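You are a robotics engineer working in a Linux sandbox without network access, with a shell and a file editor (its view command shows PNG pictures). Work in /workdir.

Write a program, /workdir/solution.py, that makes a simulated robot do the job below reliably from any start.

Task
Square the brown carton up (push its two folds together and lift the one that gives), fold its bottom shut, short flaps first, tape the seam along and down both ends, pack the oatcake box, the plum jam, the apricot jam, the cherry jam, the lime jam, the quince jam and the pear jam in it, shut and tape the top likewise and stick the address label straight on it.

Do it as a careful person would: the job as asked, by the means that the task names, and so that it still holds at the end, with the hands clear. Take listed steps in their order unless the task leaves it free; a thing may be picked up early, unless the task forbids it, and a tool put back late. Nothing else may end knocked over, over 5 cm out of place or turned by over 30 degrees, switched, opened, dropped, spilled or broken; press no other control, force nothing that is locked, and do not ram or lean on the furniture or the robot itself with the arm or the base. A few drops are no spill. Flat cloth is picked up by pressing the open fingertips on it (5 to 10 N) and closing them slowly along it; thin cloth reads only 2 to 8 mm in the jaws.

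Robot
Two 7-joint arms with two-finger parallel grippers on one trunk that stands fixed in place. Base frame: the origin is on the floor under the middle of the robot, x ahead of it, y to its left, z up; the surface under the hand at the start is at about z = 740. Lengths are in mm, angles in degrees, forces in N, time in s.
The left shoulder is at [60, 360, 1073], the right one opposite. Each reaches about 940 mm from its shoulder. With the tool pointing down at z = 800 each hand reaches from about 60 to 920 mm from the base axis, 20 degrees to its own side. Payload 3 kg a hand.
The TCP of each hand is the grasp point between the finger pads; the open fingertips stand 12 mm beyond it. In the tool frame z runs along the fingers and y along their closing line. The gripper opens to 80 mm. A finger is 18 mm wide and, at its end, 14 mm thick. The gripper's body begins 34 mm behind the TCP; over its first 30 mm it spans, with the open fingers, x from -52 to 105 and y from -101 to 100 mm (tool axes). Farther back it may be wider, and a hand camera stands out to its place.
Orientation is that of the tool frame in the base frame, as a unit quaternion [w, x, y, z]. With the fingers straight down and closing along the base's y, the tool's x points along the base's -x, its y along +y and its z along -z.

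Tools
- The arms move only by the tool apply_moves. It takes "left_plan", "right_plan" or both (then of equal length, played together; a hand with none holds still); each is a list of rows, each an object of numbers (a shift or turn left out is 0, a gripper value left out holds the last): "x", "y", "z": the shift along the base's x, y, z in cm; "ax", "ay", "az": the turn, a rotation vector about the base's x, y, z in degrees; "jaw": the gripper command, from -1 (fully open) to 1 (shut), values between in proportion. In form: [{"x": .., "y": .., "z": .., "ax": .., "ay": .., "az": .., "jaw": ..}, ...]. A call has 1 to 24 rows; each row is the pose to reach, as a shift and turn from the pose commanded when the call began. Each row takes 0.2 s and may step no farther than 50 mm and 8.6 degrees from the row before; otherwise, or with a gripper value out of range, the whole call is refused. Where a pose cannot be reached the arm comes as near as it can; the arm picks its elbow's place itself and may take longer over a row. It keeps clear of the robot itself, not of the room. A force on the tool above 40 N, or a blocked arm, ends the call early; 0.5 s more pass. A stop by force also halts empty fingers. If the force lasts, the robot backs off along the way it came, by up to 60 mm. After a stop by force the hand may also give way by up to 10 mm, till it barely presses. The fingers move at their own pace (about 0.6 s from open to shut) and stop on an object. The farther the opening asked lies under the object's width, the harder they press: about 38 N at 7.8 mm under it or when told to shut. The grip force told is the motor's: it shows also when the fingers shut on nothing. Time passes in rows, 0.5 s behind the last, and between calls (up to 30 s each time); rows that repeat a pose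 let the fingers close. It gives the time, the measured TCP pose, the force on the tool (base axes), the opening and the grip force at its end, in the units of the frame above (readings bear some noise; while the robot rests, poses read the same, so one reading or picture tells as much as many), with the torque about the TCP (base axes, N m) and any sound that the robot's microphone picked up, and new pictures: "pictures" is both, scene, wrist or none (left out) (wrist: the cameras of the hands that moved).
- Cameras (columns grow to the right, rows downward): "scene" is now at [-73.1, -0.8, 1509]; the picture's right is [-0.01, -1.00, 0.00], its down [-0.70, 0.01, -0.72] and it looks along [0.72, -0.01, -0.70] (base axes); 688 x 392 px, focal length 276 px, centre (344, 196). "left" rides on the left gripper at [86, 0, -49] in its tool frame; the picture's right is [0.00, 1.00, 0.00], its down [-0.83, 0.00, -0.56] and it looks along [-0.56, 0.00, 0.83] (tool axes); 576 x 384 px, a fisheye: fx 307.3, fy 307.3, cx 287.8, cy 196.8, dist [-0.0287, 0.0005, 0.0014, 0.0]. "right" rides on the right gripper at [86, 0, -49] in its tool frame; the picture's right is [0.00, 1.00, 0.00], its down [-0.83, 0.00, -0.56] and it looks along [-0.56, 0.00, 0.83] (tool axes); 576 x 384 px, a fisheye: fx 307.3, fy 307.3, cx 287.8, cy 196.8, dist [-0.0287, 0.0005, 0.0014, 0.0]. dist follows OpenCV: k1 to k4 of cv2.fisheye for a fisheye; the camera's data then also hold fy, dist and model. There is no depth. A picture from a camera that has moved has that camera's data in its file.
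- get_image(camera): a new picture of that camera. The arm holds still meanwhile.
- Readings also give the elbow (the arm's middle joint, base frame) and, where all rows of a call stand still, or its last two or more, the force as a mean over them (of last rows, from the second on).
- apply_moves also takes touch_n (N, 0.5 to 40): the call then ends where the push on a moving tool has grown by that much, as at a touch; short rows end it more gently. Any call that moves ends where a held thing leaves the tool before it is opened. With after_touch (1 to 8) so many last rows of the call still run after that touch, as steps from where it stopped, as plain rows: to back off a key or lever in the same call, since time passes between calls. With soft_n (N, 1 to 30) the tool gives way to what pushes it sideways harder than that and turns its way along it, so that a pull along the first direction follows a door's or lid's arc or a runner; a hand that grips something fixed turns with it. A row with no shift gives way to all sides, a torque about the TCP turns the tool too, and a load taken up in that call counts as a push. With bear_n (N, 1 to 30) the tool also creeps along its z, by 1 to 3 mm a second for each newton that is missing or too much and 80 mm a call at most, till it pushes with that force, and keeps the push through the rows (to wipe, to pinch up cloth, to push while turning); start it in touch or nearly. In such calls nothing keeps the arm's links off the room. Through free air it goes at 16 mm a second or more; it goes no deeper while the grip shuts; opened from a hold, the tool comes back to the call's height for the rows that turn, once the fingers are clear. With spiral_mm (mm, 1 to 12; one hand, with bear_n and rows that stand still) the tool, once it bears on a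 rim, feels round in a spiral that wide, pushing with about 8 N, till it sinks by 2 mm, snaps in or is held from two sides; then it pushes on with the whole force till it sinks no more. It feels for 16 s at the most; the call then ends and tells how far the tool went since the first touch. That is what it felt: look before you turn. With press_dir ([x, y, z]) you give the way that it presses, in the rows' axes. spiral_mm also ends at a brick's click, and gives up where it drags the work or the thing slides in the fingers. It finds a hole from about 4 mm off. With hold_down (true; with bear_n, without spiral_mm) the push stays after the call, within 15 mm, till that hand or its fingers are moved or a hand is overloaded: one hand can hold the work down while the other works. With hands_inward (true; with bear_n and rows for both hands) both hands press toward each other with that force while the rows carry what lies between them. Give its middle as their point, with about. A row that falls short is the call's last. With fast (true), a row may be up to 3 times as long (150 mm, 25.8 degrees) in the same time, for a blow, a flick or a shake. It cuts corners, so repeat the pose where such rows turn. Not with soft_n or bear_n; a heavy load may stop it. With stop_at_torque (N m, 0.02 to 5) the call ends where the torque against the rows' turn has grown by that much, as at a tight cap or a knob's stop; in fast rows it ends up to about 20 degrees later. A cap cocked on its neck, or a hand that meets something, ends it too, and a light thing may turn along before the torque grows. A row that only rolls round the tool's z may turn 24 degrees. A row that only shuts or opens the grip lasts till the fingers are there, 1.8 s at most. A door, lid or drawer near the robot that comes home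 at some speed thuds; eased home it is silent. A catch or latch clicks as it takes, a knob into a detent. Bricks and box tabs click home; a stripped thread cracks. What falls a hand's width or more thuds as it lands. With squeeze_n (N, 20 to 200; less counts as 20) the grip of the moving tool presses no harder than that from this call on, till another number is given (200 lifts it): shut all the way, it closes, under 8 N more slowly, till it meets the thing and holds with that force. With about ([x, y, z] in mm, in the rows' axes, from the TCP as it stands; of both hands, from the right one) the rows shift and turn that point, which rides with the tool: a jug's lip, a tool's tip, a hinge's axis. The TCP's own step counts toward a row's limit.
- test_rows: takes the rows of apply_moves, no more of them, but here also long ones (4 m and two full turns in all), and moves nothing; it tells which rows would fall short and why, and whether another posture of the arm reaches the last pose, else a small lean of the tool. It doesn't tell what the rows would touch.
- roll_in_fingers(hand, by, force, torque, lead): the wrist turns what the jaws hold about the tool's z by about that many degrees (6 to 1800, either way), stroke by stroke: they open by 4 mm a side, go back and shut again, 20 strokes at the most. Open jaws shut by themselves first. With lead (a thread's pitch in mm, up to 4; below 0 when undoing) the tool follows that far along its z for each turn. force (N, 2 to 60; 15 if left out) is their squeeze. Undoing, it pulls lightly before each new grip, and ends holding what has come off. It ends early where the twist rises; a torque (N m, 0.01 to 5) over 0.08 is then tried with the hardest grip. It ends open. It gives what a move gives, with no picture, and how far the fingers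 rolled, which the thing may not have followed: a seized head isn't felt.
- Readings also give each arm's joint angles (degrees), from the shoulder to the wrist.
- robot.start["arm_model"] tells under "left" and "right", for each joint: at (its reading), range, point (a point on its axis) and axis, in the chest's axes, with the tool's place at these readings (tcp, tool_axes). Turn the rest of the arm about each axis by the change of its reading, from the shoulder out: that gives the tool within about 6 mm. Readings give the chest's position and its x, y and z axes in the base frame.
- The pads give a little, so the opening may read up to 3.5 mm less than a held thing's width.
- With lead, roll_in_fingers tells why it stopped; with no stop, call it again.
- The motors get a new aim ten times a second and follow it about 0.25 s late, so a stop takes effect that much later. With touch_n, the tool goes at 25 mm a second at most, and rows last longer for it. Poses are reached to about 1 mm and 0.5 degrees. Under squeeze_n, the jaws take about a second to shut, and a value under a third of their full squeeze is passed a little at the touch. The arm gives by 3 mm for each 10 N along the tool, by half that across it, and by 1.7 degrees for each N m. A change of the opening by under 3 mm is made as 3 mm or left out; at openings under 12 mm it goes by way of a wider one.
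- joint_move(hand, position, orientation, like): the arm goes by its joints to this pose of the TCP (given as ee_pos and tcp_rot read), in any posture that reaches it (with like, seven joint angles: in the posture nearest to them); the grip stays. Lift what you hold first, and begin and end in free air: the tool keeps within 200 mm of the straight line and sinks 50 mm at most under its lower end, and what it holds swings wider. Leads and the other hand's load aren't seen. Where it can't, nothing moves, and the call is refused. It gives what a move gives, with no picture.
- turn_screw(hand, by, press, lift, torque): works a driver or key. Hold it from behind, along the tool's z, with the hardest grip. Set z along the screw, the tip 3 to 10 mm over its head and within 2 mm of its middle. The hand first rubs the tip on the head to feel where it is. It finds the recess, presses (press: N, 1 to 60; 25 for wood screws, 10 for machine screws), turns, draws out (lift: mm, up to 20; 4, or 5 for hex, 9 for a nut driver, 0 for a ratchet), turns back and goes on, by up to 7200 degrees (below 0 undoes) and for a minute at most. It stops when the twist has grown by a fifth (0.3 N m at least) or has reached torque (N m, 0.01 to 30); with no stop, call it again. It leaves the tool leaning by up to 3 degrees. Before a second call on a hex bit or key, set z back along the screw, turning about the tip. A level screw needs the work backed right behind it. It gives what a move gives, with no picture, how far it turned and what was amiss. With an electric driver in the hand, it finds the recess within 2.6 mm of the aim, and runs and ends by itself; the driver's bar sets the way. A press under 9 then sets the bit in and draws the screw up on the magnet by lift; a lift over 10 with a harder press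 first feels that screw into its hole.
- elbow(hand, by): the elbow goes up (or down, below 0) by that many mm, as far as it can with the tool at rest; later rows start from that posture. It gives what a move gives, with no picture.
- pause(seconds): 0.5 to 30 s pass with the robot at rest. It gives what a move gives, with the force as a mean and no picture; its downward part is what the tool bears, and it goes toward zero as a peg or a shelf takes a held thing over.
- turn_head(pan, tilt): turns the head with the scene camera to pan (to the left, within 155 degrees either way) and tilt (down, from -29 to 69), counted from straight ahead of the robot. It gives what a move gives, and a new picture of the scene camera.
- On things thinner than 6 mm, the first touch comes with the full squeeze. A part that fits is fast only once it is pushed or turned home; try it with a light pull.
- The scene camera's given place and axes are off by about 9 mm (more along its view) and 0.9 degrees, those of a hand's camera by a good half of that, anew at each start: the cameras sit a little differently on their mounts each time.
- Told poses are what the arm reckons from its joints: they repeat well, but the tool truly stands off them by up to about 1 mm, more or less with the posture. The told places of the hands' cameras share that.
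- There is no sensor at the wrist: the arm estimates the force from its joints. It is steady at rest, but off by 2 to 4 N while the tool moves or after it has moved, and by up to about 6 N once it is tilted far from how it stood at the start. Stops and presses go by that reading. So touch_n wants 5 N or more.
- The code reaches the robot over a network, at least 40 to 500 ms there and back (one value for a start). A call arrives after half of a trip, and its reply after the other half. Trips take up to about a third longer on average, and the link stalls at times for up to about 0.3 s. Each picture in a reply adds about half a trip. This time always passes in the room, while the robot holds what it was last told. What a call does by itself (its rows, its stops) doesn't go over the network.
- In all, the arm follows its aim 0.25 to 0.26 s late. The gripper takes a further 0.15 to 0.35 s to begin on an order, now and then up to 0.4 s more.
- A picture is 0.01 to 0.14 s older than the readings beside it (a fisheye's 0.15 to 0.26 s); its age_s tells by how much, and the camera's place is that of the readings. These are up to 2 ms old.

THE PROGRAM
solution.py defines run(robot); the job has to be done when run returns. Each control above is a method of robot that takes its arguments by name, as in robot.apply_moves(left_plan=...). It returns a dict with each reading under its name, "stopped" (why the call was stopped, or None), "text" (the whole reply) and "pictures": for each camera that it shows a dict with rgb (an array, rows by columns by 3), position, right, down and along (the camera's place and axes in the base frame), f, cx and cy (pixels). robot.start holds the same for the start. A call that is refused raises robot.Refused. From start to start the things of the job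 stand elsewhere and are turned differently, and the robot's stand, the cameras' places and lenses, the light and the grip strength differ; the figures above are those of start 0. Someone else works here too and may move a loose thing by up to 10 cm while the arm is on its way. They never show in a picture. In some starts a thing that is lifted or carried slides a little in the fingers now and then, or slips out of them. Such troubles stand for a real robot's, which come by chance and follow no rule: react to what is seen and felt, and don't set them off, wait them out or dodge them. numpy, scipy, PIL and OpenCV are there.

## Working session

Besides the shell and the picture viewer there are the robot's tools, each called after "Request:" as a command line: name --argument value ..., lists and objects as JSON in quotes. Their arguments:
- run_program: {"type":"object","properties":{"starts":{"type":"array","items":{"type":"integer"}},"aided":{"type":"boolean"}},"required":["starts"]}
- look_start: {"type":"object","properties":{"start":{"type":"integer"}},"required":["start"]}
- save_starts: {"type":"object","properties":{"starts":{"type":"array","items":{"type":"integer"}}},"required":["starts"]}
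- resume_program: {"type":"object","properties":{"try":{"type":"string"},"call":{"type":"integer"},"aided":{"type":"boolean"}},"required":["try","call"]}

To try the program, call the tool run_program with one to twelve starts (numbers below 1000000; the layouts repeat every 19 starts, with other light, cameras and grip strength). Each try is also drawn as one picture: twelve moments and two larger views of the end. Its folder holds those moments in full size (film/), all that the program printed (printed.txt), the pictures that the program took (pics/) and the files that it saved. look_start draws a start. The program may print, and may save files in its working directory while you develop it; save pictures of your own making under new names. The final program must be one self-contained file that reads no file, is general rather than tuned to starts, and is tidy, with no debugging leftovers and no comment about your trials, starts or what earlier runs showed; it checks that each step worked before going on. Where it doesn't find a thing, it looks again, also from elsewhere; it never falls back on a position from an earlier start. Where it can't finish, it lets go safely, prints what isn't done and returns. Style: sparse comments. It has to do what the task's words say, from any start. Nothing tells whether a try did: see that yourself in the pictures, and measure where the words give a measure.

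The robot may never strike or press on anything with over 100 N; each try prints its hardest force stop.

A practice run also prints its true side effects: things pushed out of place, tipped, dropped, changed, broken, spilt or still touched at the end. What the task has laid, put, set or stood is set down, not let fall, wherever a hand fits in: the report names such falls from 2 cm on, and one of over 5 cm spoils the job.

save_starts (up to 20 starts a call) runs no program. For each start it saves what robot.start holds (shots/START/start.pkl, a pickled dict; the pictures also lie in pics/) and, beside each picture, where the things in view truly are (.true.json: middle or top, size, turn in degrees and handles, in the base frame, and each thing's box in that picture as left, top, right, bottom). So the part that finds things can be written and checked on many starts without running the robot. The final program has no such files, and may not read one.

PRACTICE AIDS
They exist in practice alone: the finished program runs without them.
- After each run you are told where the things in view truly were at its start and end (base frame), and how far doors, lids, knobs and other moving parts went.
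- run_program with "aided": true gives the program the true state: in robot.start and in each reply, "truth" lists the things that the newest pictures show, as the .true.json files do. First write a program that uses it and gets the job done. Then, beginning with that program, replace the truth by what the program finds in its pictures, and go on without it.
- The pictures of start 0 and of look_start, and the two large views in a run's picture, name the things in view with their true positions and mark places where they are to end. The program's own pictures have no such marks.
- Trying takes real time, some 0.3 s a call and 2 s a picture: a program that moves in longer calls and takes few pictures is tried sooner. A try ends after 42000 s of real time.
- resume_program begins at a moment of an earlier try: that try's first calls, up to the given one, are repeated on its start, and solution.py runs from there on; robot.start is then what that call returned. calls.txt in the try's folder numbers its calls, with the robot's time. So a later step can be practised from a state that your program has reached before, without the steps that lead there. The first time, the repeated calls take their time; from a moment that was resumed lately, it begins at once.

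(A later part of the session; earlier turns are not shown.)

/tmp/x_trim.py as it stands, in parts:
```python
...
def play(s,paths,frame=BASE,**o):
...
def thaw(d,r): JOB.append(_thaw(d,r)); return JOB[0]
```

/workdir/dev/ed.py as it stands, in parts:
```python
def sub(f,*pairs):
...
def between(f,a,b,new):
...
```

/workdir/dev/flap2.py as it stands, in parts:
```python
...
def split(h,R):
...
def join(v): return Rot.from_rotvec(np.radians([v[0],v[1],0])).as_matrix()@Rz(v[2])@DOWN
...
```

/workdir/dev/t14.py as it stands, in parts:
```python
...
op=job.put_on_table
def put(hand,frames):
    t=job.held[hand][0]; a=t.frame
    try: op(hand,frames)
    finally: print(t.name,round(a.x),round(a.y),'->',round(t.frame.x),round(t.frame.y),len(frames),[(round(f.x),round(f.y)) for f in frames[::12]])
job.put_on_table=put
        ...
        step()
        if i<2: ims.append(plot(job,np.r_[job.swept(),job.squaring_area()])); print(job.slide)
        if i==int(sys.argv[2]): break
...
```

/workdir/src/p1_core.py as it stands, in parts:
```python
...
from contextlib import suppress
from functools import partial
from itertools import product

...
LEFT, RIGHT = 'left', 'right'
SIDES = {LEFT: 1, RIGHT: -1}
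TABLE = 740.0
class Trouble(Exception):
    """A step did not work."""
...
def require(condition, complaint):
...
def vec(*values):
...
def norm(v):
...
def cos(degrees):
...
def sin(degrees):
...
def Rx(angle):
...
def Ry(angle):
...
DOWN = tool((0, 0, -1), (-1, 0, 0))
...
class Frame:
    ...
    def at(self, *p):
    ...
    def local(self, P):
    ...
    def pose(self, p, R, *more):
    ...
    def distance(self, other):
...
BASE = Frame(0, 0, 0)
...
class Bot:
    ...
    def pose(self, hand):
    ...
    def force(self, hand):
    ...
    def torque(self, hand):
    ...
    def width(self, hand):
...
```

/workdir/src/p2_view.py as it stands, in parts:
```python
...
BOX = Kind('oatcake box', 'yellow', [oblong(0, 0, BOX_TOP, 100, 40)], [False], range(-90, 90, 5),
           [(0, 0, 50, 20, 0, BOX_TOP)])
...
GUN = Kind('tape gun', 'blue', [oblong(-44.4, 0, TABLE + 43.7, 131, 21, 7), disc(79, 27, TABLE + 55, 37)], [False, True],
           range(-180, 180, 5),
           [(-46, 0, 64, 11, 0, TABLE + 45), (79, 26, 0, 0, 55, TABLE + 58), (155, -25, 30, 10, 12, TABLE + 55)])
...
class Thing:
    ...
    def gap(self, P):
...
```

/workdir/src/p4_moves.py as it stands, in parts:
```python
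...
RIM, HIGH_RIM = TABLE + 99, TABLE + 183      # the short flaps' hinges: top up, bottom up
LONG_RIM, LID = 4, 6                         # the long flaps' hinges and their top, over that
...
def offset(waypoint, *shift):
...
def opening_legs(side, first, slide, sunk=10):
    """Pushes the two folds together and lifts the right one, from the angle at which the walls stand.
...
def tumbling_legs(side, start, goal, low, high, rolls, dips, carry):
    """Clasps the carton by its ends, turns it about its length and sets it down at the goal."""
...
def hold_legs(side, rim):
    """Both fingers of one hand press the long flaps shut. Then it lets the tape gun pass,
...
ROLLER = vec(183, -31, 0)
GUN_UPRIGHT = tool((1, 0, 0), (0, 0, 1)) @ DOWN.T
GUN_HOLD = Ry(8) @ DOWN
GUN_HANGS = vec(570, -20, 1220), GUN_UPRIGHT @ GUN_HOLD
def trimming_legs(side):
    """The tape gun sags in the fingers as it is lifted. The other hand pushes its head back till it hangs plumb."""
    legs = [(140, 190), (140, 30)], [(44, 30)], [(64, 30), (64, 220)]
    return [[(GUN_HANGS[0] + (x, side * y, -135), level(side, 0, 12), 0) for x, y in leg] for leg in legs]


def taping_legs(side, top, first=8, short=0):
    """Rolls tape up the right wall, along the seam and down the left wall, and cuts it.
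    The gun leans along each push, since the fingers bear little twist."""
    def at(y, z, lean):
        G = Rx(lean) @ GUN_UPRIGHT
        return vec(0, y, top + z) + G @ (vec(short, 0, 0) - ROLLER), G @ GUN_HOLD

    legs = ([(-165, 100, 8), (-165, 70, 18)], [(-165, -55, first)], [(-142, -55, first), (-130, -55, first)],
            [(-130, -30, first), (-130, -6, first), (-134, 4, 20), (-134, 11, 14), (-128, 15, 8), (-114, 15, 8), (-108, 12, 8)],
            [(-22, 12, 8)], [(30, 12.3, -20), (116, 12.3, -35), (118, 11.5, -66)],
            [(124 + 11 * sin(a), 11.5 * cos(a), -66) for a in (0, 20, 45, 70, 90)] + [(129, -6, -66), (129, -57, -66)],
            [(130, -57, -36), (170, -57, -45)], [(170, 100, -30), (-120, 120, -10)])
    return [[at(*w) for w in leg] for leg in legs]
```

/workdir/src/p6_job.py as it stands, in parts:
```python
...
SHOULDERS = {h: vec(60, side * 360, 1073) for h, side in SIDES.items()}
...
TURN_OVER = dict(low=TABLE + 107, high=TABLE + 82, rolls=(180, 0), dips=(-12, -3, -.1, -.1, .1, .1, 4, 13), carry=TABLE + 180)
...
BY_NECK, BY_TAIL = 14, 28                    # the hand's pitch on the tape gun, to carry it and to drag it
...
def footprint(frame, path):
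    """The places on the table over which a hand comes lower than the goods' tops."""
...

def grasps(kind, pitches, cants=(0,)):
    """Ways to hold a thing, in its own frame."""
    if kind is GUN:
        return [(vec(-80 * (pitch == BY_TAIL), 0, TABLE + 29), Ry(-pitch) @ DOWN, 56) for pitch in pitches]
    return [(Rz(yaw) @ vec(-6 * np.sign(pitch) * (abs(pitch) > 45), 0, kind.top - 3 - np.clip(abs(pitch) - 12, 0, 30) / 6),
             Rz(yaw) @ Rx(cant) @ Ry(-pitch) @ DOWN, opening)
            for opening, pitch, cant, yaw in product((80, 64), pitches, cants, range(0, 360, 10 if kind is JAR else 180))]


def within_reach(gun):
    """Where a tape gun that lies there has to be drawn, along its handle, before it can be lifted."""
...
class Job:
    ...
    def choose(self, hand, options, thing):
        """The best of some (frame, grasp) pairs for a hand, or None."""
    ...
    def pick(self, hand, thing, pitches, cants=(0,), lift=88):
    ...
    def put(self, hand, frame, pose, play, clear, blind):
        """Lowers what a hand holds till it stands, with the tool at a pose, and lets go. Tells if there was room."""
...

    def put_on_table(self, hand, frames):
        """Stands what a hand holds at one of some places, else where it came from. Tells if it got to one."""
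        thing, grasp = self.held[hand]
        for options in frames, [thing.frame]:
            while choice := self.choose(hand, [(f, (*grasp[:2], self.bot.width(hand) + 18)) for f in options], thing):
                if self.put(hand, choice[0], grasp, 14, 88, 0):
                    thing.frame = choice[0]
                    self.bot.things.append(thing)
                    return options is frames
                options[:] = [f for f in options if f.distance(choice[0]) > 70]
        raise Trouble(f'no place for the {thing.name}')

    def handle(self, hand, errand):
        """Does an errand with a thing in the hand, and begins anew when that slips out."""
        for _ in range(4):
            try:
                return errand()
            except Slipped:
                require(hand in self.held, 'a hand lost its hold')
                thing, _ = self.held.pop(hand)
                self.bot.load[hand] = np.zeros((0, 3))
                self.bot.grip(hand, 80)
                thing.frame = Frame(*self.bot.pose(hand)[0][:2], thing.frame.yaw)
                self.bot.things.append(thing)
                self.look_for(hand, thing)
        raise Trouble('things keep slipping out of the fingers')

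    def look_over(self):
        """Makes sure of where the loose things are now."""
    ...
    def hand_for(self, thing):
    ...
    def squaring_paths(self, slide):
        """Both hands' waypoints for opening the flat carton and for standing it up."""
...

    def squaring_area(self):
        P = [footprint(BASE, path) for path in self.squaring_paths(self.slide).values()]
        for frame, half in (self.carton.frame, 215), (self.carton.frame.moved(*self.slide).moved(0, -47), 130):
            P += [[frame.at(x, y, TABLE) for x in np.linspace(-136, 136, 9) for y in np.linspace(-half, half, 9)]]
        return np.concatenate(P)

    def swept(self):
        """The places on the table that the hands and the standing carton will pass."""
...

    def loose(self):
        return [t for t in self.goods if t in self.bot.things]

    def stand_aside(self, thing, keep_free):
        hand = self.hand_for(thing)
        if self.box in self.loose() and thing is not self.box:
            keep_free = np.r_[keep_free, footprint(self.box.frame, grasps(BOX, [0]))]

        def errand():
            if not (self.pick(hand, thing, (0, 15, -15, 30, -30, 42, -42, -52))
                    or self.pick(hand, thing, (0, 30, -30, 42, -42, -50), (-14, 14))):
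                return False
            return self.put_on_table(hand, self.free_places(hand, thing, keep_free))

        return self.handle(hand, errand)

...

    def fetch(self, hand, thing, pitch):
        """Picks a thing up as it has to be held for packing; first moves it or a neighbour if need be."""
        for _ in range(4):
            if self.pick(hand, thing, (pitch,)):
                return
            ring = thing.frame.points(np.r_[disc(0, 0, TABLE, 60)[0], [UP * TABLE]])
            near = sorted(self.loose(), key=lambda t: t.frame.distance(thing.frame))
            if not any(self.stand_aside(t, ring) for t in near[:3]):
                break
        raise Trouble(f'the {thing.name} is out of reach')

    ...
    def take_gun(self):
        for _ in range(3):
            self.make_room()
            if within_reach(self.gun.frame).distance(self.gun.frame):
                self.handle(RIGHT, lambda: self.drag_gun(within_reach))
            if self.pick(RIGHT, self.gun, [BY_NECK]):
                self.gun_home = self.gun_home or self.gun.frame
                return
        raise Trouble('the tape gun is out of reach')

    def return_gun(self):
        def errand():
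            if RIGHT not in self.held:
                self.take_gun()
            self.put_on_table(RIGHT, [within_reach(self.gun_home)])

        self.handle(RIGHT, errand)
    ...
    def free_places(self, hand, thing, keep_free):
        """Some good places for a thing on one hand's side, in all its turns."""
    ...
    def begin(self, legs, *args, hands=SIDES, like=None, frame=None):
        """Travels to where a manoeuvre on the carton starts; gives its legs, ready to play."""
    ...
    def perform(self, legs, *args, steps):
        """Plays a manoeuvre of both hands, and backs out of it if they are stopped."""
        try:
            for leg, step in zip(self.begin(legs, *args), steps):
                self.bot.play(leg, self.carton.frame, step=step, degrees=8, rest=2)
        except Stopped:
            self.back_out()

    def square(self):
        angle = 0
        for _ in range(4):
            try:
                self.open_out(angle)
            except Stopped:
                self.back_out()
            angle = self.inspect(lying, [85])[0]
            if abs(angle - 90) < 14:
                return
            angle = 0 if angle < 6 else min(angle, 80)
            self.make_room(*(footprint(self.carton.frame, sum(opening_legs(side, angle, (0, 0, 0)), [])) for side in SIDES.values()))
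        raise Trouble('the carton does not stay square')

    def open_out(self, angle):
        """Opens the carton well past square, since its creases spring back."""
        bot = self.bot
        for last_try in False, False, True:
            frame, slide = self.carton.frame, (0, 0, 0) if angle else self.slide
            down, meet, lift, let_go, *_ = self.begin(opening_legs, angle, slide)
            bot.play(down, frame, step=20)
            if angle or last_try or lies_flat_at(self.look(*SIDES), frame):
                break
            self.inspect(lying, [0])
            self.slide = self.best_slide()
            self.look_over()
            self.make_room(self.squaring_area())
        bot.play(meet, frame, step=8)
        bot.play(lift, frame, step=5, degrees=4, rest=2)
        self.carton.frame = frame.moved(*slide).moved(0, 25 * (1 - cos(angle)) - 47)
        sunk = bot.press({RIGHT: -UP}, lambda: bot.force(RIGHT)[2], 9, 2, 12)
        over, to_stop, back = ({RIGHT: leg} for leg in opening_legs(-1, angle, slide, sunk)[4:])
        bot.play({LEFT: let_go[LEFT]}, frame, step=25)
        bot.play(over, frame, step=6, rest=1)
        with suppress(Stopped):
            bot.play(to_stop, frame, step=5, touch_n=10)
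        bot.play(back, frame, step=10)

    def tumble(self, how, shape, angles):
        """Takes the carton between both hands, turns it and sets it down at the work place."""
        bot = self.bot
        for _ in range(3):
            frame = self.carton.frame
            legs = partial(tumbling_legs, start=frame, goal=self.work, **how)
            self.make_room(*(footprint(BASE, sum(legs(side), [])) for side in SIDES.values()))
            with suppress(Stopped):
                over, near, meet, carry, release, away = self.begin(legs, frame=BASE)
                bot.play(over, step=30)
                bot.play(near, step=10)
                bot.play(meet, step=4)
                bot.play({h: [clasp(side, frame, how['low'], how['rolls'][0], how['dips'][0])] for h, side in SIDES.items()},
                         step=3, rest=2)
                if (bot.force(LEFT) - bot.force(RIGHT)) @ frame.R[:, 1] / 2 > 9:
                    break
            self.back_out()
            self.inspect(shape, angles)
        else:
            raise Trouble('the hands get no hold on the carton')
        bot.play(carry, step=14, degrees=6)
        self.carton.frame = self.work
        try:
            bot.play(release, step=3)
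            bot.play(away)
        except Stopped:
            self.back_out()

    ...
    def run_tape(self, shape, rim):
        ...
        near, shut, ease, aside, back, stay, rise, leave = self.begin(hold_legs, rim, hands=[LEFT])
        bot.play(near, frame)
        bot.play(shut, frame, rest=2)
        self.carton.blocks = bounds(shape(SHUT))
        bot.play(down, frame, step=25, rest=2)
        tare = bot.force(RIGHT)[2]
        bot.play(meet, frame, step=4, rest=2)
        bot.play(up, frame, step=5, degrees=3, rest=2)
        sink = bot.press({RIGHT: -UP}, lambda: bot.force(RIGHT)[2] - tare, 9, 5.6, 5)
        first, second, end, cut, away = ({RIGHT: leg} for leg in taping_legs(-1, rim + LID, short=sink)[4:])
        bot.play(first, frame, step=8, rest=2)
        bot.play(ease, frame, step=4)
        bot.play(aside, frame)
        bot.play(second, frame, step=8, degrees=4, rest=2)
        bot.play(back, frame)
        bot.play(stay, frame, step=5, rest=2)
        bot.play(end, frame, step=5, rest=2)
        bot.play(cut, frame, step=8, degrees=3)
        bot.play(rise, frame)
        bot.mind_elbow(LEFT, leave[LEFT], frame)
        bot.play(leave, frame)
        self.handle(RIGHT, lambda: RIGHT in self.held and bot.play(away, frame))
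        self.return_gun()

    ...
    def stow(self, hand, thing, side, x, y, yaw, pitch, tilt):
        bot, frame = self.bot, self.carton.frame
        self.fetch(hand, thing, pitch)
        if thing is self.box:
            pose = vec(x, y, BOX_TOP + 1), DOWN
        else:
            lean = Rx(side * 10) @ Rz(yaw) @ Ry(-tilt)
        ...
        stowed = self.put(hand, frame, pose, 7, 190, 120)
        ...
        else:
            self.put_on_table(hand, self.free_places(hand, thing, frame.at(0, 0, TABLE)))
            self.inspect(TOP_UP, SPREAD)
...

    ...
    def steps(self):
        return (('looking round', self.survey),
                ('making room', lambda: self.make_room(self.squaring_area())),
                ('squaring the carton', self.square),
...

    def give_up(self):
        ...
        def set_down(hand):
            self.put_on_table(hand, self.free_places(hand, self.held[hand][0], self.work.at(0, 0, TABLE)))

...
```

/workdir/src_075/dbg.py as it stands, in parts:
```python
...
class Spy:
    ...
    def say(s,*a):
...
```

```bash
cd /workdir/dev; python3 - <<'P'
import json,glob
for f in sorted(glob.glob('/workdir/runs/07[57]*/log.jsonl')):
    o=[r['right_gripper_width'] for r in map(json.loads,open(f)) if r['call']=='apply_moves' and 'run_tape' in r['where'] and 'get_ready' not in r['where'] and 'return_gun' not in r['where']]
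    if o: print(f.split('/')[-2],' '.join('%.1f'%x for x in o[:22]))
P
cat > e.py <<'P'
from ed import *
sub('p4_moves.py',"GUN_HOLD = Ry(8) @ DOWN","GUN_HOLD = Ry(7) @ DOWN","[(44, 30)], [(64, 30)","[(40, 30)], [(64, 30)",
"def taping_legs(side, top, first=8, short=0):","def taping_legs(side, top, first=8, short=0, wide=0):",
"""            [(124 + 11 * sin(a), 11.5 * cos(a), -66) for a in (0, 20, 45, 70, 90)] + [(129, -6, -66), (129, -57, -66)],
""","""            [(y + wide, z, -66) for y, z in ((124, 11), (128, 10), (132.5, 7), (135.5, 1), (135.5, -7), (134, -13))]
            + [(130, -22, -66)], [(129, -30, -66), (129, -57, -66)],
""")
sub('p6_job.py',"""        first, second, end, cut, away = ({RIGHT: leg} for leg in taping_legs(-1, rim + LID, short=sink)[4:])
""","""        first, second, _, end, cut, away = ({RIGHT: leg} for leg in taping_legs(-1, rim + LID, short=sink)[4:])
""","9, 5.6, 5)","9, 5.6, 10)",
"""        bot.play(end, frame, step=5, rest=2)
""","""        snug = bot.width(RIGHT)
        for wide in 0, 5, 10:
            corner = taping_legs(-1, rim + LID, short=sink, wide=wide)[6]
            bot.play({RIGHT: corner}, frame, step=5, rest=2)
            if bot.width(RIGHT) < snug + 1:     # a roller that hangs on the edge prises the jaws apart
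                break
            bot.play({RIGHT: [offset(corner[1], 0, 0, 6)]}, frame, step=8)
        bot.play(end, frame, step=5, rest=2)
""")
between('p6_job.py',"    def put_on_table(self, hand, frames):","    def handle(",'''    def put_on_table(self, hand, *zones):
        """Stands what a hand holds outside the first zone that leaves a place, else where it came from.
        Tells if it has moved."""
        thing, grasp = self.held[hand]
        for zone in *zones, None:
            places = [thing.frame] if zone is None else self.free_places(hand, thing, zone)
            while choice := self.choose(hand, [(f, (*grasp[:2], self.bot.width(hand) + 18)) for f in places], thing):
                if self.put(hand, choice[0], grasp, 14, 88, 0):
                    thing.frame = choice[0]
                    self.bot.things.append(thing)
                    return zone is not None
                places = [f for f in places if f.distance(choice[0]) > 70]
        raise Trouble(f'no place for the {thing.name}')

''')
between('p6_job.py',"    def squaring_area(self):","    def loose(self):",'''    def squaring_zone(self):
        P = [footprint(BASE, path) for path in self.squaring_paths(self.slide).values()]
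        return np.concatenate(P + [floor(self.carton.frame, 136, 215), floor(self.work, 95, 130),
                                   floor(self.carton.frame.moved(*self.slide).moved(0, -47), 136, 130)])

    def tumbling_zone(self, start, how):
        P = [footprint(BASE, sum(tumbling_legs(side, start, self.work, **how), [])) for side in SIDES.values()]
        return np.concatenate(P + [floor(self.work, 95, 130)])

    def gun_zone(self):
        near, home = within_reach(self.gun.frame), self.gun_home or self.gun.frame
        drags = [footprint(place, grasps(GUN, [BY_TAIL])) for place in (near, home) if near.distance(home) > 5]
        return np.concatenate([footprint(near, grasps(GUN, [BY_NECK])), *drags])

''')
between('p6_job.py',"    def stand_aside(self","    def fetch(",'''    def stand_aside(self, thing, zone):
        """Moves a thing out of a zone, if possible to where it may stay till it is packed."""
        hand = self.hand_for(thing)
        later = [self.gun_zone(), self.tumbling_zone(self.work, TURN_OVER)]
        if self.box in self.loose() and thing is not self.box:
            later += [footprint(self.box.frame, grasps(BOX, [0]))]

        def errand():
            return ((self.pick(hand, thing, (0, 15, -15, 30, -30, 42, -42, -52))
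                     or self.pick(hand, thing, (0, 30, -30, 42, -42, -50), (-14, 14)))
                    and self.put_on_table(hand, np.concatenate([zone, *later]), zone))

        return self.handle(hand, errand)

    def make_room(self, zone):
        """Stands goods aside that are in a zone, or that will be hard to reach."""
        moved = False
        for _ in range(14):
            awkward = [t for t in self.loose()
                       if t.gap(zone).min() < 18 or norm((t.frame.origin - SHOULDERS[self.hand_for(t)])[:2]) > 790]
            if awkward:
                moved = any(self.stand_aside(thing, zone) for thing in awkward)
                require(moved, f'the {awkward[0].name} is out of reach')
            elif moved:
                self.look_over()
                moved = False
            else:
                return

''')
sub('p6_job.py',"def grasps(kind",'''def floor(frame, length, width):
    return np.array([frame.at(x, y, TABLE) for x in np.linspace(-length, length, 9) for y in np.linspace(-width, width, 9)])


def grasps(kind''',
"            self.make_room()\n            if within","            self.make_room(self.gun_zone())\n            if within",
"""            self.put_on_table(RIGHT, [within_reach(self.gun_home)])
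""","""            self.gun.frame = within_reach(self.gun_home)
            self.put_on_table(RIGHT)
""",
"            self.make_room(self.squaring_area())\n","            self.make_room(self.squaring_zone())\n",
"lambda: self.make_room(self.squaring_area())","lambda: self.make_room(self.squaring_zone())",
"self.make_room(*(footprint(self.carton.frame, sum(opening_legs(side, angle, (0, 0, 0)), [])) for side in SIDES.values()))",
"self.make_room(footprint(self.carton.frame, sum(opening_legs(1, angle, (0, 0, 0)) + opening_legs(-1, angle, (0, 0, 0)), [])))",
"""            legs = partial(tumbling_legs, start=frame, goal=self.work, **how)
            self.make_room(*(footprint(BASE, sum(legs(side), [])) for side in SIDES.values()))
""","""            self.make_room(self.tumbling_zone(frame, how))
""","self.begin(legs, frame=BASE)","self.begin(\n                    lambda side: tumbling_legs(side, frame, self.work, **how), frame=BASE)",
"self.put_on_table(hand, self.free_places(hand, thing, frame.at(0, 0, TABLE)))","self.put_on_table(hand, floor(frame, 110, 200))",
"self.put_on_table(hand, self.free_places(hand, self.held[hand][0], self.work.at(0, 0, TABLE)))","self.put_on_table(hand, *[floor(self.work, 110, 200)] * (self.held[hand][0] is not self.gun))")
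sub('p1_core.py',"from functools import partial\n","")
P
python3 e.py; python3 - <<'P'
s=open('t14.py').read().replace("np.r_[job.swept(),job.squaring_area()]","job.squaring_zone()").replace("job.swept()","np.r_[job.gun_zone(),job.tumbling_zone(job.work,TURN_OVER)]")
s=s.replace("def put(hand,frames)","def put(hand,*frames)").replace("try: op(hand,frames)","try: return op(hand,*frames)").replace(",len(frames),[(round(f.x),round(f.y)) for f in frames[::12]])",")")
open('t14.py','w').write(s)
P
(OMP_NUM_THREADS=1 python3 fake.py > /tmp/fake.txt 2>&1 &); cd ../src; EXTRA=/tmp/x_trim.py ./go.sh 0 5 5 075_start14
```

```text
075_start10 22.0 22.1 22.3 22.0 22.0 22.0 22.0 22.0 22.0 22.0 22.0 22.0 22.0 22.1 22.1 22.1 22.1 22.3 22.3 22.1 22.0 22.3
075_start14 22.1 22.1 22.1 22.1 22.1 22.1 22.1 22.1 22.1 22.1 22.1 22.1 22.1 22.1 22.1 28.6 27.6 27.6 27.4 22.1 22.1 22.1
075_start2 21.9 21.9 21.9 21.9 21.9 21.9 21.9 21.9 21.9 21.9 21.9 21.9 22.1 22.1 22.1 21.9 22.1 22.1 22.1 21.9 21.9 21.9
075_start4 21.9 22.1 22.3 21.9 21.9 21.9 21.9 21.9 21.9 21.9 21.9 21.9 21.9 21.9 21.9 22.1 22.3 22.3 22.1 21.9 22.1 22.3
075_start7 22.1 22.1 22.1 22.1 22.1 22.1 22.1 22.1 22.1 21.8 21.8 21.8 21.8 27.8 22.6 22.6 22.1 22.1 22.1 22.1 22.1 22.1
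075_start8 22.0 22.0 22.0 22.0 22.0 22.0 22.0 22.0 22.0 22.0 22.0 22.0 22.4 22.8 22.8 22.0 22.0 22.0 22.0 22.0 22.0 22.0
077_start14 22.1 22.1 22.1 22.1 22.1 22.3 22.3 22.1 22.1 22.1 22.1 22.1 22.2 22.2 22.2 22.2 29.2 25.1 25.1 25.1 22.1resume at call 183
```

Request:
resume_program --try "075_start14" --call 183 --aided true

```text
start 14: the program ran to its end; ended at 756 s after 192 calls; force stops 0; side effects: none; picture: runs/078_start14/film.png
truly, at the start (base frame, mm): oatcake box middle [723.0, 428.0, 770.0], turned -12.0 degrees; brown carton inside top [643.0, 123.0, 828.0], turned -92.0 degrees; plum jam middle [598.0, 420.0, 772.0], turned 108.0 degrees; apricot jam middle [602.0, 526.0, 772.0], turned -135.0 degrees; cherry jam middle [663.0, 308.0, 772.0], turned -134.0 degrees; lime jam middle [613.0, -225.0, 772.0], turned 7.0 degrees; quince jam middle [582.0, -362.0, 772.0], turned -105.0 degrees; pear jam middle [702.0, -201.0, 772.0], turned -88.0 degrees; address label middle [865.0, 324.0, 815.0], turned -95.0 degrees; brown carton back wall middle [680.0, -49.0, 752.0], turned to 178.0 degrees (shut 90.0, open 0.0); brown carton back bottom flap middle [587.0, -45.0, 752.0], turned to 0.0 degrees (shut 90.0, open 0.0); brown carton back top flap middle [774.0, -53.0, 752.0], turned to 0.0 degrees (shut 90.0, open 0.0); brown carton left bottom flap middle [599.0, 160.0, 749.0], turned to 0.0 degrees (shut 90.0, open 0.0); brown carton front bottom flap middle [594.0, 125.0, 742.0], turned to 0.0 degrees (shut 90.0, open 0.0); blue tape gun middle [856.0, -295.0, 769.0], turned 4.0 degrees; brown carton front top flap middle [782.0, 117.0, 742.0], turned to 0.0 degrees (shut 90.0, open 0.0)
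truly, at the end (base frame, mm): brown carton middle [537.0, -20.0, 876.0], turned -102.0 degrees; oatcake box middle [723.0, 428.0, 770.0], turned -12.0 degrees; brown carton inside top [622.0, -37.0, 921.0], turned -102.0 degrees; plum jam middle [598.0, 420.0, 772.0], turned 108.0 degrees; apricot jam middle [602.0, 526.0, 772.0], turned -135.0 degrees; cherry jam middle [804.0, 504.0, 772.0], turned -134.0 degrees; lime jam middle [734.0, -421.0, 772.0], turned 6.0 degrees; quince jam middle [650.0, -421.0, 772.0], turned -105.0 degrees; pear jam middle [578.0, -410.0, 772.0], turned -88.0 degrees; address label middle [865.0, 324.0, 815.0], turned -95.0 degrees; brown carton right wall middle [598.0, -157.0, 876.0], turned to 89.9 degrees (shut 90.0, open 0.0); brown carton right bottom flap middle [607.0, -114.0, 923.0], turned to 89.9 degrees (shut 90.0, open 0.0); brown carton left wall middle [647.0, 82.0, 876.0], turned to 89.9 degrees (shut 90.0, open 0.0); brown carton left bottom flap middle [638.0, 40.0, 923.0], turned to 89.9 degrees (shut 90.0, open 0.0); brown carton front bottom flap middle [580.0, -28.0, 927.0], turned to 90.1 degrees (shut 90.0, open 0.0); brown carton back bottom flap middle [665.0, -46.0, 927.0], turned to 90.1 degrees (shut 90.0, open 0.0)
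truly, parts that move: brown carton back wall turns from 90 (shut) to 0 (open) degrees: 178 at the start, 90.1 to 178 on the way, 90.1 at the end; brown carton back bottom flap turns from 90 (shut) to 0 (open) degrees: 0 at the start, 0 to 90.2 on the way, 90.1 at the end; brown carton back top flap turns from 90 (shut) to 0 (open) degrees: 0 at the start, -0.2 to 0.7 on the way, 0.7 at the end; brown carton left bottom flap turns from 90 (shut) to 0 (open) degrees: 0 at the start, 0 to 90 on the way, 89.9 at the end; brown carton front bottom flap turns from 90 (shut) to 0 (open) degrees: 0 at the start, 0 to 90.3 on the way, 90.1 at the end; brown carton front top flap turns from 90 (shut) to 0 (open) degrees: 0 at the start, -0.3 to 0.8 on the way, 0.5 at the end; brown carton right bottom flap turns from 90 (shut) to 0 (open) degrees: 86.8 at the start, 86.8 to 90 on the way, 89.9 at the end; brown carton right wall turns from 90 (shut) to 0 (open) degrees: 89.9 at the start, 89.9 to 89.9 on the way, 89.9 at the end
done 375 666
```

```bash
cd /workdir; python3 dev/lg.py 078_start14 238 290 | grep -v -E "pause|get_i" | cut -c1-190; cat /tmp/fake.txt | cut -c1-200; python3 dev/sheet.py 2 2 'runs/078_start14/p*_left.png@130,40,450,300' 'runs/078_start14/p*_right.png@130,40,450,300'
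```

```text
238 apply run_tape:1630>play:1876>play:237 l[661 382 1230]F[1 0 1]w80 r[635 24 1128]F[1 -1 9]w22 heard: rip, rip
239 apply run_tape:1630>play:1876>play:237 l[661 382 1230]F[0 0 1]w80 r[660 155 1112]F[0 1 2]w22 heard: rip, rip
240 apply run_tape:1630>play:1876>play:237 l[661 382 1229]F[0 0 1]w80 r[677 238 1043]F[0 0 -2]w22 
242 GUN bot.play(second, frame,  centre [-45.9  18.5  -5.4] handle [46.4 -0.6  5.4] pitch -6.7 tz 0.05 [-0.2  0.5 -2.4] [0.3 0.2 1.4]
243 apply run_tape:1631>play:1876>play:237 l[614 -79 963]F[0 -1 0]w80 r[677 238 1043]F[0 0 -3]w22 
245 GUN bot.play(back, frame) centre [-45.5  19.1  -5.5] handle [46.9  0.2  5.1] pitch -6.6 tz 0.05 [-0.3  0.5 -3. ] [ 0.1 -1.1 -0.2]
246 apply run_tape:1632>play:1876>play:237 l[614 -80 943]F[0 -3 7]w80 r[677 238 1043]F[0 0 -2]w22 
248 GUN bot.play(stay, frame, st centre [-45.5  19.   -5.3] handle [46.9  0.   5.5] pitch -6.7 tz 0.05 [ 0.2  0.1 -2.4] [-0.5 -3.1  7. ]
249 apply run_tape:1636>play:1876>play:237 l[613 -81 943]F[-2 -6 7]w80 r[678 255 1016]F[4 14 8]w24 
251 GUN bot.play({RIGHT: corner} centre [-42.   22.9  -5.9] handle [48.2 -5.7  5.8] pitch -7.4 tz 0.05 [ 3.8 14.4  7.6] [-1.7 -5.5  6.6]
252 apply run_tape:1639>play:1876>play:237 l[614 -80 943]F[-1 -3 7]w80 r[679 247 1047]F[0 1 -6]w22 
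254 GUN bot.play({RIGHT: [offset centre [-44.1  16.4  -6.1] handle [49.2  1.7  6.1] pitch -7.5 tz 0.05 [ 0.4  1.1 -5.5] [-1.  -3.4  7. ]
255 apply run_tape:1636>play:1876>play:237 l[614 -80 943]F[-1 -3 7]w80 r[679 250 1009]F[0 1 -5]w22 
257 GUN bot.play({RIGHT: corner} centre [-44.5  16.4  -6.3] handle [48.5  1.1  5.8] pitch -7.4 tz 0.05 [-0.2  1.1 -4.9] [-1.  -3.4  7.1]
258 apply run_tape:1640>play:1876>play:237 l[614 -80 943]F[-1 -3 7]w80 r[679 248 974]F[0 1 -4]w22 
260 GUN bot.play(end, frame, ste centre [-44.1  17.1  -5.8] handle [49.   1.7  6.2] pitch -7.4 tz 0.05 [ 0.1  0.7 -4.5] [-1.  -3.3  7.2]
261 apply run_tape:1641>play:1876>play:237 l[614 -80 943]F[-1 -4 7]w80 r[678 242 1023]F[1 1 -4]w22 heard: snap
263 GUN bot.play(cut, frame, ste centre [-43.4  15.9  -6.2] handle [49.6  2.3  5.9] pitch -7.4 tz 0.08 [ 1.   0.9 -4.1] [-0.8 -3.6  6.9]
264 apply run_tape:1642>play:1876>play:237 l[599 23 1219]F[1 -1 1]w80 r[678 242 1023]F[1 1 -4]w22 
266 GUN bot.play(rise, frame) centre [-43.7  16.1  -6.2] handle [49.3  0.9  5.7] pitch -7.3 tz 0.08 [ 0.9  1.1 -4.3] [ 0.6 -1.1  0.7]
267 apply run_tape:1644>play:1876>play:237 l[668 412 1250]F[1 -1 1]w80 r[678 242 1023]F[1 1 -4]w22 
269 GUN bot.play(leave, frame) centre [-43.7  15.9  -6.1] handle [48.6  1.4  5.9] pitch -7.4 tz 0.08 [ 1.3  0.8 -4.5] [ 1.  -0.6  0.6]
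270 apply handle:1323>play:1876>play:237 l[668 412 1249]F[1 0 -1]w80 r[599 -146 1234]F[1 2 -5]w22 
272 GUN self.handle(RIGHT, lambd centre [-44.   17.4  -5.9] handle [49.5  0.9  6.3] pitch -7.4 tz 0.12 [ 0.7  2.3 -4.8] [ 0.7  0.2 -0.7]
273 apply travel:746>play:1876>play:237 l[668 412 1250]F[1 1 0]w80 r[714 -236 1053]F[0 2 -5]w22 
274 apply travel:746>play:1876>play:237 l[667 412 1249]F[0 0 1]w80 r[812 -314 856]F[0 1 -4]w22 
275 apply feel:273>play:1876>play:237 l[667 412 1249]F[1 1 1]w80 r[812 -314 770]F[0 1 -2]w22 row 19 (right hand): changed by as much as was asked
276 apply grip:267>play:1876>play:237 l[667 412 1249]F[1 1 1]w80 r[812 -314 770]F[0 1 -1]w36 
277 apply shift:263>play:1876>play:237 l[667 412 1249]F[1 1 1]w80 r[813 -314 799]F[0 0 -1]w36 
278 apply shift:263>play:1876>play:237 l[668 411 1249]F[1 0 0]w80 r[812 -314 862]F[-1 0 -1]w36 
279 apply travel:746>play:1876>play:237 l[673 216 1038]F[2 0 0]w80 r[574 -274 1037]F[0 1 2]w80 
282 CARTON bottom 2 guess (623.4, -29.5, -11.4) [90, 90, 90, 90] got (622.5, -36.3, -11.8) [70, 94, 90, 90] 0.76 true (624.0, -36.5, -11.4) [90, 90, 90, 90] [89.9]
283 apply travel:746>play:1876>play:237 l[674 216 1038]F[2 0 0]w80 r[814 -314 814]F[-1 0 0]w56 
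284 apply glide:750>play:1876>play:237 l[674 216 1038]F[2 0 1]w80 r[813 -315 836]F[0 0 -1]w56 
286 refind tape gun True moved 0.5 err [-1.1  0.5  0.3]
287 apply pick:1271>play:1876>play:237 l[673 216 1038]F[1 0 1]w80 r[814 -314 800]F[0 1 2]w56 
288 apply feel:273>play:1876>play:237 l[674 216 1038]F[0 0 0]w80 r[813 -314 769]F[-1 0 0]w56 
289 apply grip:267>play:1876>play:237 l[674 216 1038]F[0 0 0]w80 r[813 -314 769]F[-1 0 0]w22 
290 apply shift:263>play:1876>play:237 l[674 216 1038]F[1 0 0]w80 r[813 -314 856]F[0 2 -4]w22 
0: t=1059 calls=385 jm=9 moved=6 
1: t=1022 calls=374 jm=4 moved=6 near oatcake box 3 left make_room:306>stand_aside:297>pick:171
2: t=1081 calls=402 jm=6 moved=8 elbow tape:490>run_tape:542
3: t=1024 calls=376 jm=5 moved=6 
4: t=1063 calls=386 jm=9 moved=6 
5: t=15 calls=5 jm=1 moved=0 FAIL looking round survey:17>travel:46 no safe way for the arm
      left plan 33 from [ 367.2  512.1 1040. ] q [-42.3 -34.2  12.  155.   16.   62.6  60.6] entry [ 367.2  512.1 1040. ] room 303 n=44 best 56 [-32.6 -33.6   2.6 155.3  10.3  61.4  65.4] ((56, 'slack
      right plan -1426 from [ 520. -290. 1060.] q [ 20.6 -13.6 -11.4 135.1  -3.1  58.3  11.1] entry [ 683.8  206.6 1040. ] room 78 n=0
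6: t=1024 calls=375 jm=5 moved=6 
7: t=1097 calls=403 jm=6 moved=8 elbow tape:490>run_tape:542
8: t=1124 calls=407 jm=15 moved=7 CHOOSE oatcake box room-11 stretch664 left plan 28 from [ 656.9  222.4 1033.8] q [ -5.2  13.6  15.7 107.5  12.   59.9 -96.2] entry [715. 450. 842.] room 26 n=61 best 
    CHOOSE oatcake box room-11 stretch664 left plan 28 from [ 656.9  222.4 1033.8] q [ -5.2  13.6  15.7 107.5  12.   59.9 -96.2] entry [715. 450. 842.] room 26 n=113 best 142 [ -3.4  36.6  -4.9 101.3 
9: t=1056 calls=382 jm=8 moved=6 
10: t=1077 calls=390 jm=9 moved=6 
11: t=851 calls=329 jm=7 moved=11 FAIL packing pack:569><genexpr>:569>handle:222><lambda>:569>stow:574>fetch:323 the quince jam is out of reach
12: t=1046 calls=381 jm=8 moved=6 
13: t=1095 calls=400 jm=10 moved=7 
14: t=1033 calls=381 jm=8 moved=6 
15: t=1113 calls=404 jm=11 moved=7 
16: t=1066 calls=385 jm=9 moved=6 
17: t=1035 calls=378 jm=6 moved=6 
18: t=1086 calls=397 jm=11 moved=7 
```

View /workdir/v/a.png

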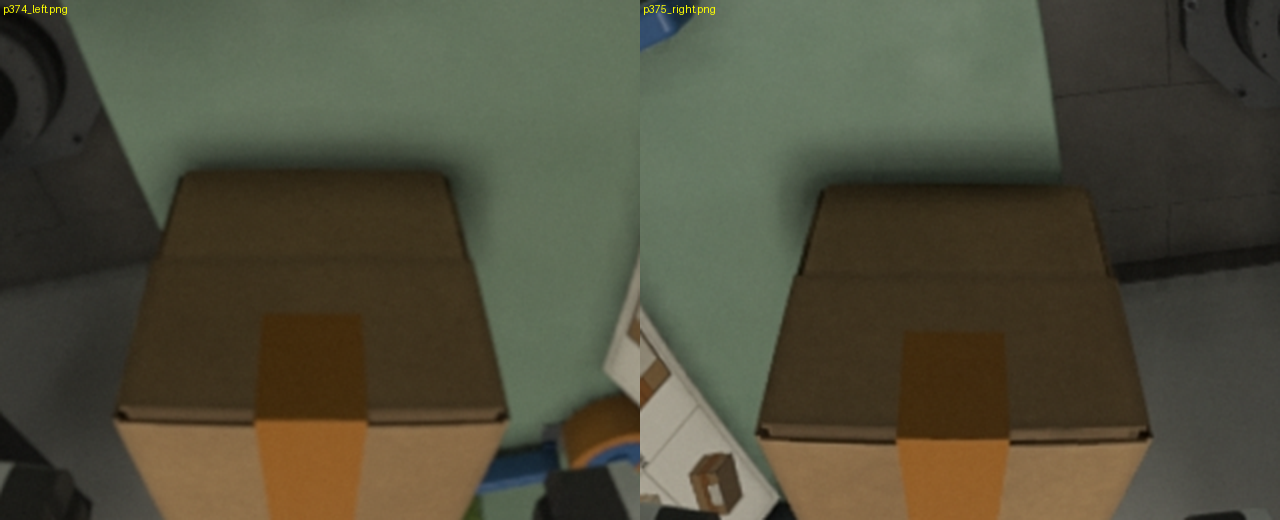

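```bash
cd /workdir; python3 dev/lg.py 078_start14 318 362 | grep -v -E "pause|get_i|GUN" | cut -c1-150; cat > /tmp/x_corner.py <<'P'
def drive(robot,first,last,state,n):
    r=Spy(robot,248); job=thaw(state,r); b=job.bot; f=job.carton.frame; top=HIGH_RIM+LID
    def at(y,z,lean):
        G=Rx(lean)@GUN_UPRIGHT
        return vec(0,y,top+z)+G@(-ROLLER),G@GUN_HOLD
    b.aim={LEFT:f.pose(*hold_legs(1,HIGH_RIM)[5][-1][:2]),RIGHT:f.pose(*at(118,11.5,-66))}; b.opening={LEFT:80,RIGHT:0}
    for y,z in ((121,11.3),(124,11),(128,10),(130.5,8.5),(132.5,7),(134,4),(135.5,1),(135.5,-3),(135.5,-7),(135,-10),(134,-13),(132,-17.5),(130,-22),(129,-30)):
        b.play({RIGHT:[at(y,z,-66)]},f,step=5,rest=2)
        p,R=b.pose(RIGHT); G=R@GUN_HOLD.T
        r.say('AT',y,z,'roller',f.local(p+G@ROLLER)-(0,0,top),'F',b.force(RIGHT)@f.R,'T',b.torque(RIGHT)@f.R*10,'w',b.width(RIGHT),'L',b.force(LEFT)@f.R)
        if z in (11,1,-7,-22): r.get_image(camera=LEFT); r.get_image(camera=RIGHT)
P
cd src; EXTRA=/tmp/x_corner.py ./go.sh 0 5 5 075_start14
```

```text
318 apply run_tape:1621>play:1876>play:237 l[638 31 944]F[-1 0 10]w40 r[562 -327 1003]F[0 2 -6]w22 
321 apply run_tape:1623>play:1876>play:237 l[638 31 944]F[0 1 10]w40 r[569 -295 1003]F[0 -4 -3]w22 
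324 apply run_tape:1624>play:1876>play:237 l[638 31 944]F[0 2 10]w40 r[576 -263 1087]F[-1 -1 -6]w22 heard: rip, rip
325 apply run_tape:1624>play:1876>play:237 l[637 31 944]F[0 1 10]w40 r[590 -198 1122]F[1 0 4]w22 heard: rip
328 apply run_tape:1627>play:1876>play:237 l[637 31 944]F[0 2 10]w40 r[607 -113 1121]F[0 0 4]w22 heard: rip, rip
331 apply run_tape:1628>play:1876>play:237 l[636 30 952]F[-1 0 -1]w40 r[607 -113 1121]F[0 0 4]w22 
334 apply run_tape:1629>play:1876>play:237 l[662 375 1230]F[1 -1 1]w80 r[607 -113 1121]F[0 1 2]w22 
337 apply run_tape:1630>play:1876>play:237 l[662 375 1230]F[0 -1 1]w80 r[635 18 1128]F[0 1 7]w22 heard: rip, rip
338 apply run_tape:1630>play:1876>play:237 l[663 375 1230]F[1 0 1]w80 r[661 148 1113]F[0 1 3]w22 heard: rip, rip
339 apply run_tape:1630>play:1876>play:237 l[663 375 1230]F[1 0 1]w80 r[678 230 1043]F[0 0 -2]w22 
342 apply run_tape:1631>play:1876>play:237 l[612 -87 963]F[-1 0 1]w80 r[678 230 1043]F[1 2 0]w22 
345 apply run_tape:1632>play:1876>play:237 l[613 -86 943]F[0 0 8]w80 r[678 230 1043]F[1 1 -1]w22 
348 apply run_tape:1636>play:1876>play:237 l[612 -87 943]F[0 -2 8]w80 r[680 244 1009]F[2 6 -4]w22 heard: rip
351 apply run_tape:1640>play:1876>play:237 l[613 -87 943]F[1 -2 8]w80 r[681 242 974]F[2 4 -4]w23 heard: rip
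354 apply run_tape:1641>play:1876>play:237 l[612 -88 943]F[0 -4 8]w80 r[679 235 1023]F[1 0 -5]w23 
357 apply run_tape:1642>play:1876>play:237 l[598 16 1220]F[1 1 0]w80 r[680 236 1023]F[0 1 -6]w23 
360 apply run_tape:1644>play:1876>play:237 l[669 404 1249]F[0 0 0]w80 r[680 235 1023]F[0 0 -6]w23 resume at call 183
```

Request:
resume_program --try "078_start14" --call 248 --aided true

```text
start 14: the program ran to its end; ended at 542 s after 22 calls; force stops 0; side effects: parcel back bottom is still touched; parcel front bottom is still touched; parcel gun is still touched; picture: runs/079_start14/film.png
truly, at the start (base frame, mm): oatcake box middle [723.0, 428.0, 770.0], turned -12.0 degrees; brown carton inside top [643.0, 123.0, 828.0], turned -92.0 degrees; plum jam middle [598.0, 420.0, 772.0], turned 108.0 degrees; apricot jam middle [602.0, 526.0, 772.0], turned -135.0 degrees; cherry jam middle [663.0, 308.0, 772.0], turned -134.0 degrees; lime jam middle [613.0, -225.0, 772.0], turned 7.0 degrees; quince jam middle [582.0, -362.0, 772.0], turned -105.0 degrees; pear jam middle [702.0, -201.0, 772.0], turned -88.0 degrees; address label middle [865.0, 324.0, 815.0], turned -95.0 degrees; brown carton back wall middle [680.0, -49.0, 752.0], turned to 178.0 degrees (shut 90.0, open 0.0); brown carton back bottom flap middle [587.0, -45.0, 752.0], turned to 0.0 degrees (shut 90.0, open 0.0); brown carton back top flap middle [774.0, -53.0, 752.0], turned to 0.0 degrees (shut 90.0, open 0.0); brown carton left bottom flap middle [599.0, 160.0, 749.0], turned to 0.0 degrees (shut 90.0, open 0.0); brown carton front bottom flap middle [594.0, 125.0, 742.0], turned to 0.0 degrees (shut 90.0, open 0.0); blue tape gun middle [856.0, -295.0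, 769.0], turned 4.0 degrees; brown carton front top flap middle [782.0, 117.0, 742.0], turned to 0.0 degrees (shut 90.0, open 0.0)
truly, at the end (base frame, mm): brown carton middle [536.0, -25.0, 876.0], turned -102.0 degrees; oatcake box middle [723.0, 428.0, 770.0], turned -12.0 degrees; brown carton inside top [621.0, -43.0, 921.0], turned -102.0 degrees; plum jam middle [598.0, 420.0, 772.0], turned 108.0 degrees; apricot jam middle [602.0, 526.0, 772.0], turned -135.0 degrees; cherry jam middle [804.0, 504.0, 772.0], turned -134.0 degrees; lime jam middle [734.0, -421.0, 772.0], turned 6.0 degrees; address label middle [865.0, 324.0, 815.0], turned -95.0 degrees; brown carton front bottom flap middle [579.0, -34.0, 927.0], turned to 90.2 degrees (shut 90.0, open 0.0); brown carton back bottom flap middle [664.0, -52.0, 927.0], turned to 90.2 degrees (shut 90.0, open 0.0); blue tape gun middle [668.0, 208.0, 1014.0], turned -102.0 degrees; brown carton back wall middle [706.0, -60.0, 876.0], turned to 90.1 degrees (shut 90.0, open 0.0); brown carton left wall middle [646.0, 77.0, 876.0], turned to 89.9 degrees (shut 90.0, open 0.0); brown carton front top flap middle [537.0, -25.0, 783.0], turned to 0.3 degrees (shut 90.0, open 0.0); label feeder middle [891.0, 322.0, 777.0], turned -95.0 degrees; carton leaflet middle [983.0, 25.0, 873.0], turned -94.0 degrees
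truly, parts that move: brown carton back wall turns from 90 (shut) to 0 (open) degrees: 178 at the start, 90.1 to 178 on the way, 90.1 at the end; brown carton back bottom flap turns from 90 (shut) to 0 (open) degrees: 0 at the start, 0 to 90.2 on the way, 90.2 at the end; brown carton back top flap turns from 90 (shut) to 0 (open) degrees: 0 at the start, -0.2 to 0 on the way, -0.2 at the end; brown carton left bottom flap turns from 90 (shut) to 0 (open) degrees: 0 at the start, 0 to 90 on the way, 89.9 at the end; brown carton front bottom flap turns from 90 (shut) to 0 (open) degrees: 0 at the start, 0 to 90.3 on the way, 90.2 at the end; brown carton front top flap turns from 90 (shut) to 0 (open) degrees: 0 at the start, 0 to 0.3 on the way, 0.3 at the end; brown carton right bottom flap turns from 90 (shut) to 0 (open) degrees: 86.8 at the start, 86.8 to 90 on the way, 89.9 at the end; brown carton right wall turns from 90 (shut) to 0 (open) degrees: 89.9 at the start, 89.9 to 89.9 on the way, 89.9 at the end
```

```bash
cd /workdir; python3 dev/lg.py 079_start14 'AT|heard|FAIL' | cut -c1-190; ls runs/079_start14/*.png; python3 dev/sheet.py 2 1.1 $(ls runs/079_start14/p*_right.png)
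```

```text
249 AT 121 11.3 roller [ -1.3 120.   12.1] F [-0.1  0.1 -2.2] T [-0.2 -0.2 -0.3] w 22.2 L [ 0.2 -3.2  7.1]
250 AT 124 11 roller [ -1.  123.1  12. ] F [-0.3  0.4 -1.8] T [-1.4 -0.5 -0.3] w 22.2 L [ 0.2 -3.2  7.1]
253 AT 128 10 roller [ -0.8 127.2  11.8] F [-0.4  2.1  0.2] T [-1.5  0.7  0.3] w 22.2 L [ 0.3 -3.2  6.9]
254 AT 130.5 8.5 roller [ -1.1 129.7  10.8] F [-0.1  3.4  0.7] T [-2.4  0.2 -0.6] w 22.2 L [ 0.6 -3.3  6.8]
255 AT 132.5 7 roller [ -0.7 133.4   8.2] F [0.3 5.5 1.1] T [-0.5 -0.7  0.3] w 22.1 L [ 0.4 -3.3  7.1]
256 AT 134 4 roller [ -0.6 133.4   8.4] F [0.2 5.7 2.7] T [-4.3 -1.3  0. ] w 22.1 L [ 0.7 -3.4  6.8]
257 AT 135.5 1 roller [ -0.7 134.9   6.5] F [0.6 6.1 3.9] T [-5.9  0.   0.8] w 22.2 L [ 0.8 -3.4  6.8]
260 AT 135.5 -3 roller [ -1.1 136.2   4. ] F [0.6 8.6 5.9] T [-6.1  0.3  0.8] w 22.3 L [ 0.6 -3.5  6.7]
261 AT 135.5 -7 roller [ -1.3 137.    0.9] F [ 1.2 11.3  6.6] T [-5.1 -0.4  1.3] w 22.8 L [ 0.5 -3.6  6.9]
264 AT 135 -10 roller [ -1.7 136.8  -1.6] F [ 1.2 13.4  7.4] T [-5.5  0.4 -0.1] w 23.1 L [ 0.6 -5.4  7.1]
265 AT 134 -13 roller [ -1.7 136.8  -4.2] F [ 1.1 15.3  8.7] T [-5.9  1.7 -0.6] w 23.4 L [ 0.2 -5.8  6.8]
266 AT 132 -17.5 roller [ -2.  133.8 -10.3] F [ 0.9 11.4  6.2] T [-6.   1.8  0.1] w 24.1 L [ 0.6 -5.7  6.9]
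267 AT 130 -22 roller [ -1.9 132.1 -14.4] F [ 1.  12.   5.6] T [-6.5  1.5  0.2] w 24.6 L [ 0.5 -5.5  6.6]
270 AT 129 -30 roller [ -2.  131.  -22.1] F [ 0.7 12.4  6.5] T [-7.5  1.6  0.1] w 25.5 L [ 0.2 -5.8  6.9]
runs/079_start14/film.png
runs/079_start14/p251_left.png
runs/079_start14/p252_right.png
runs/079_start14/p258_left.png
runs/079_start14/p259_right.png
runs/079_start14/p262_left.png
runs/079_start14/p263_right.png
runs/079_start14/p268_left.png
runs/079_start14/p269_right.png
```

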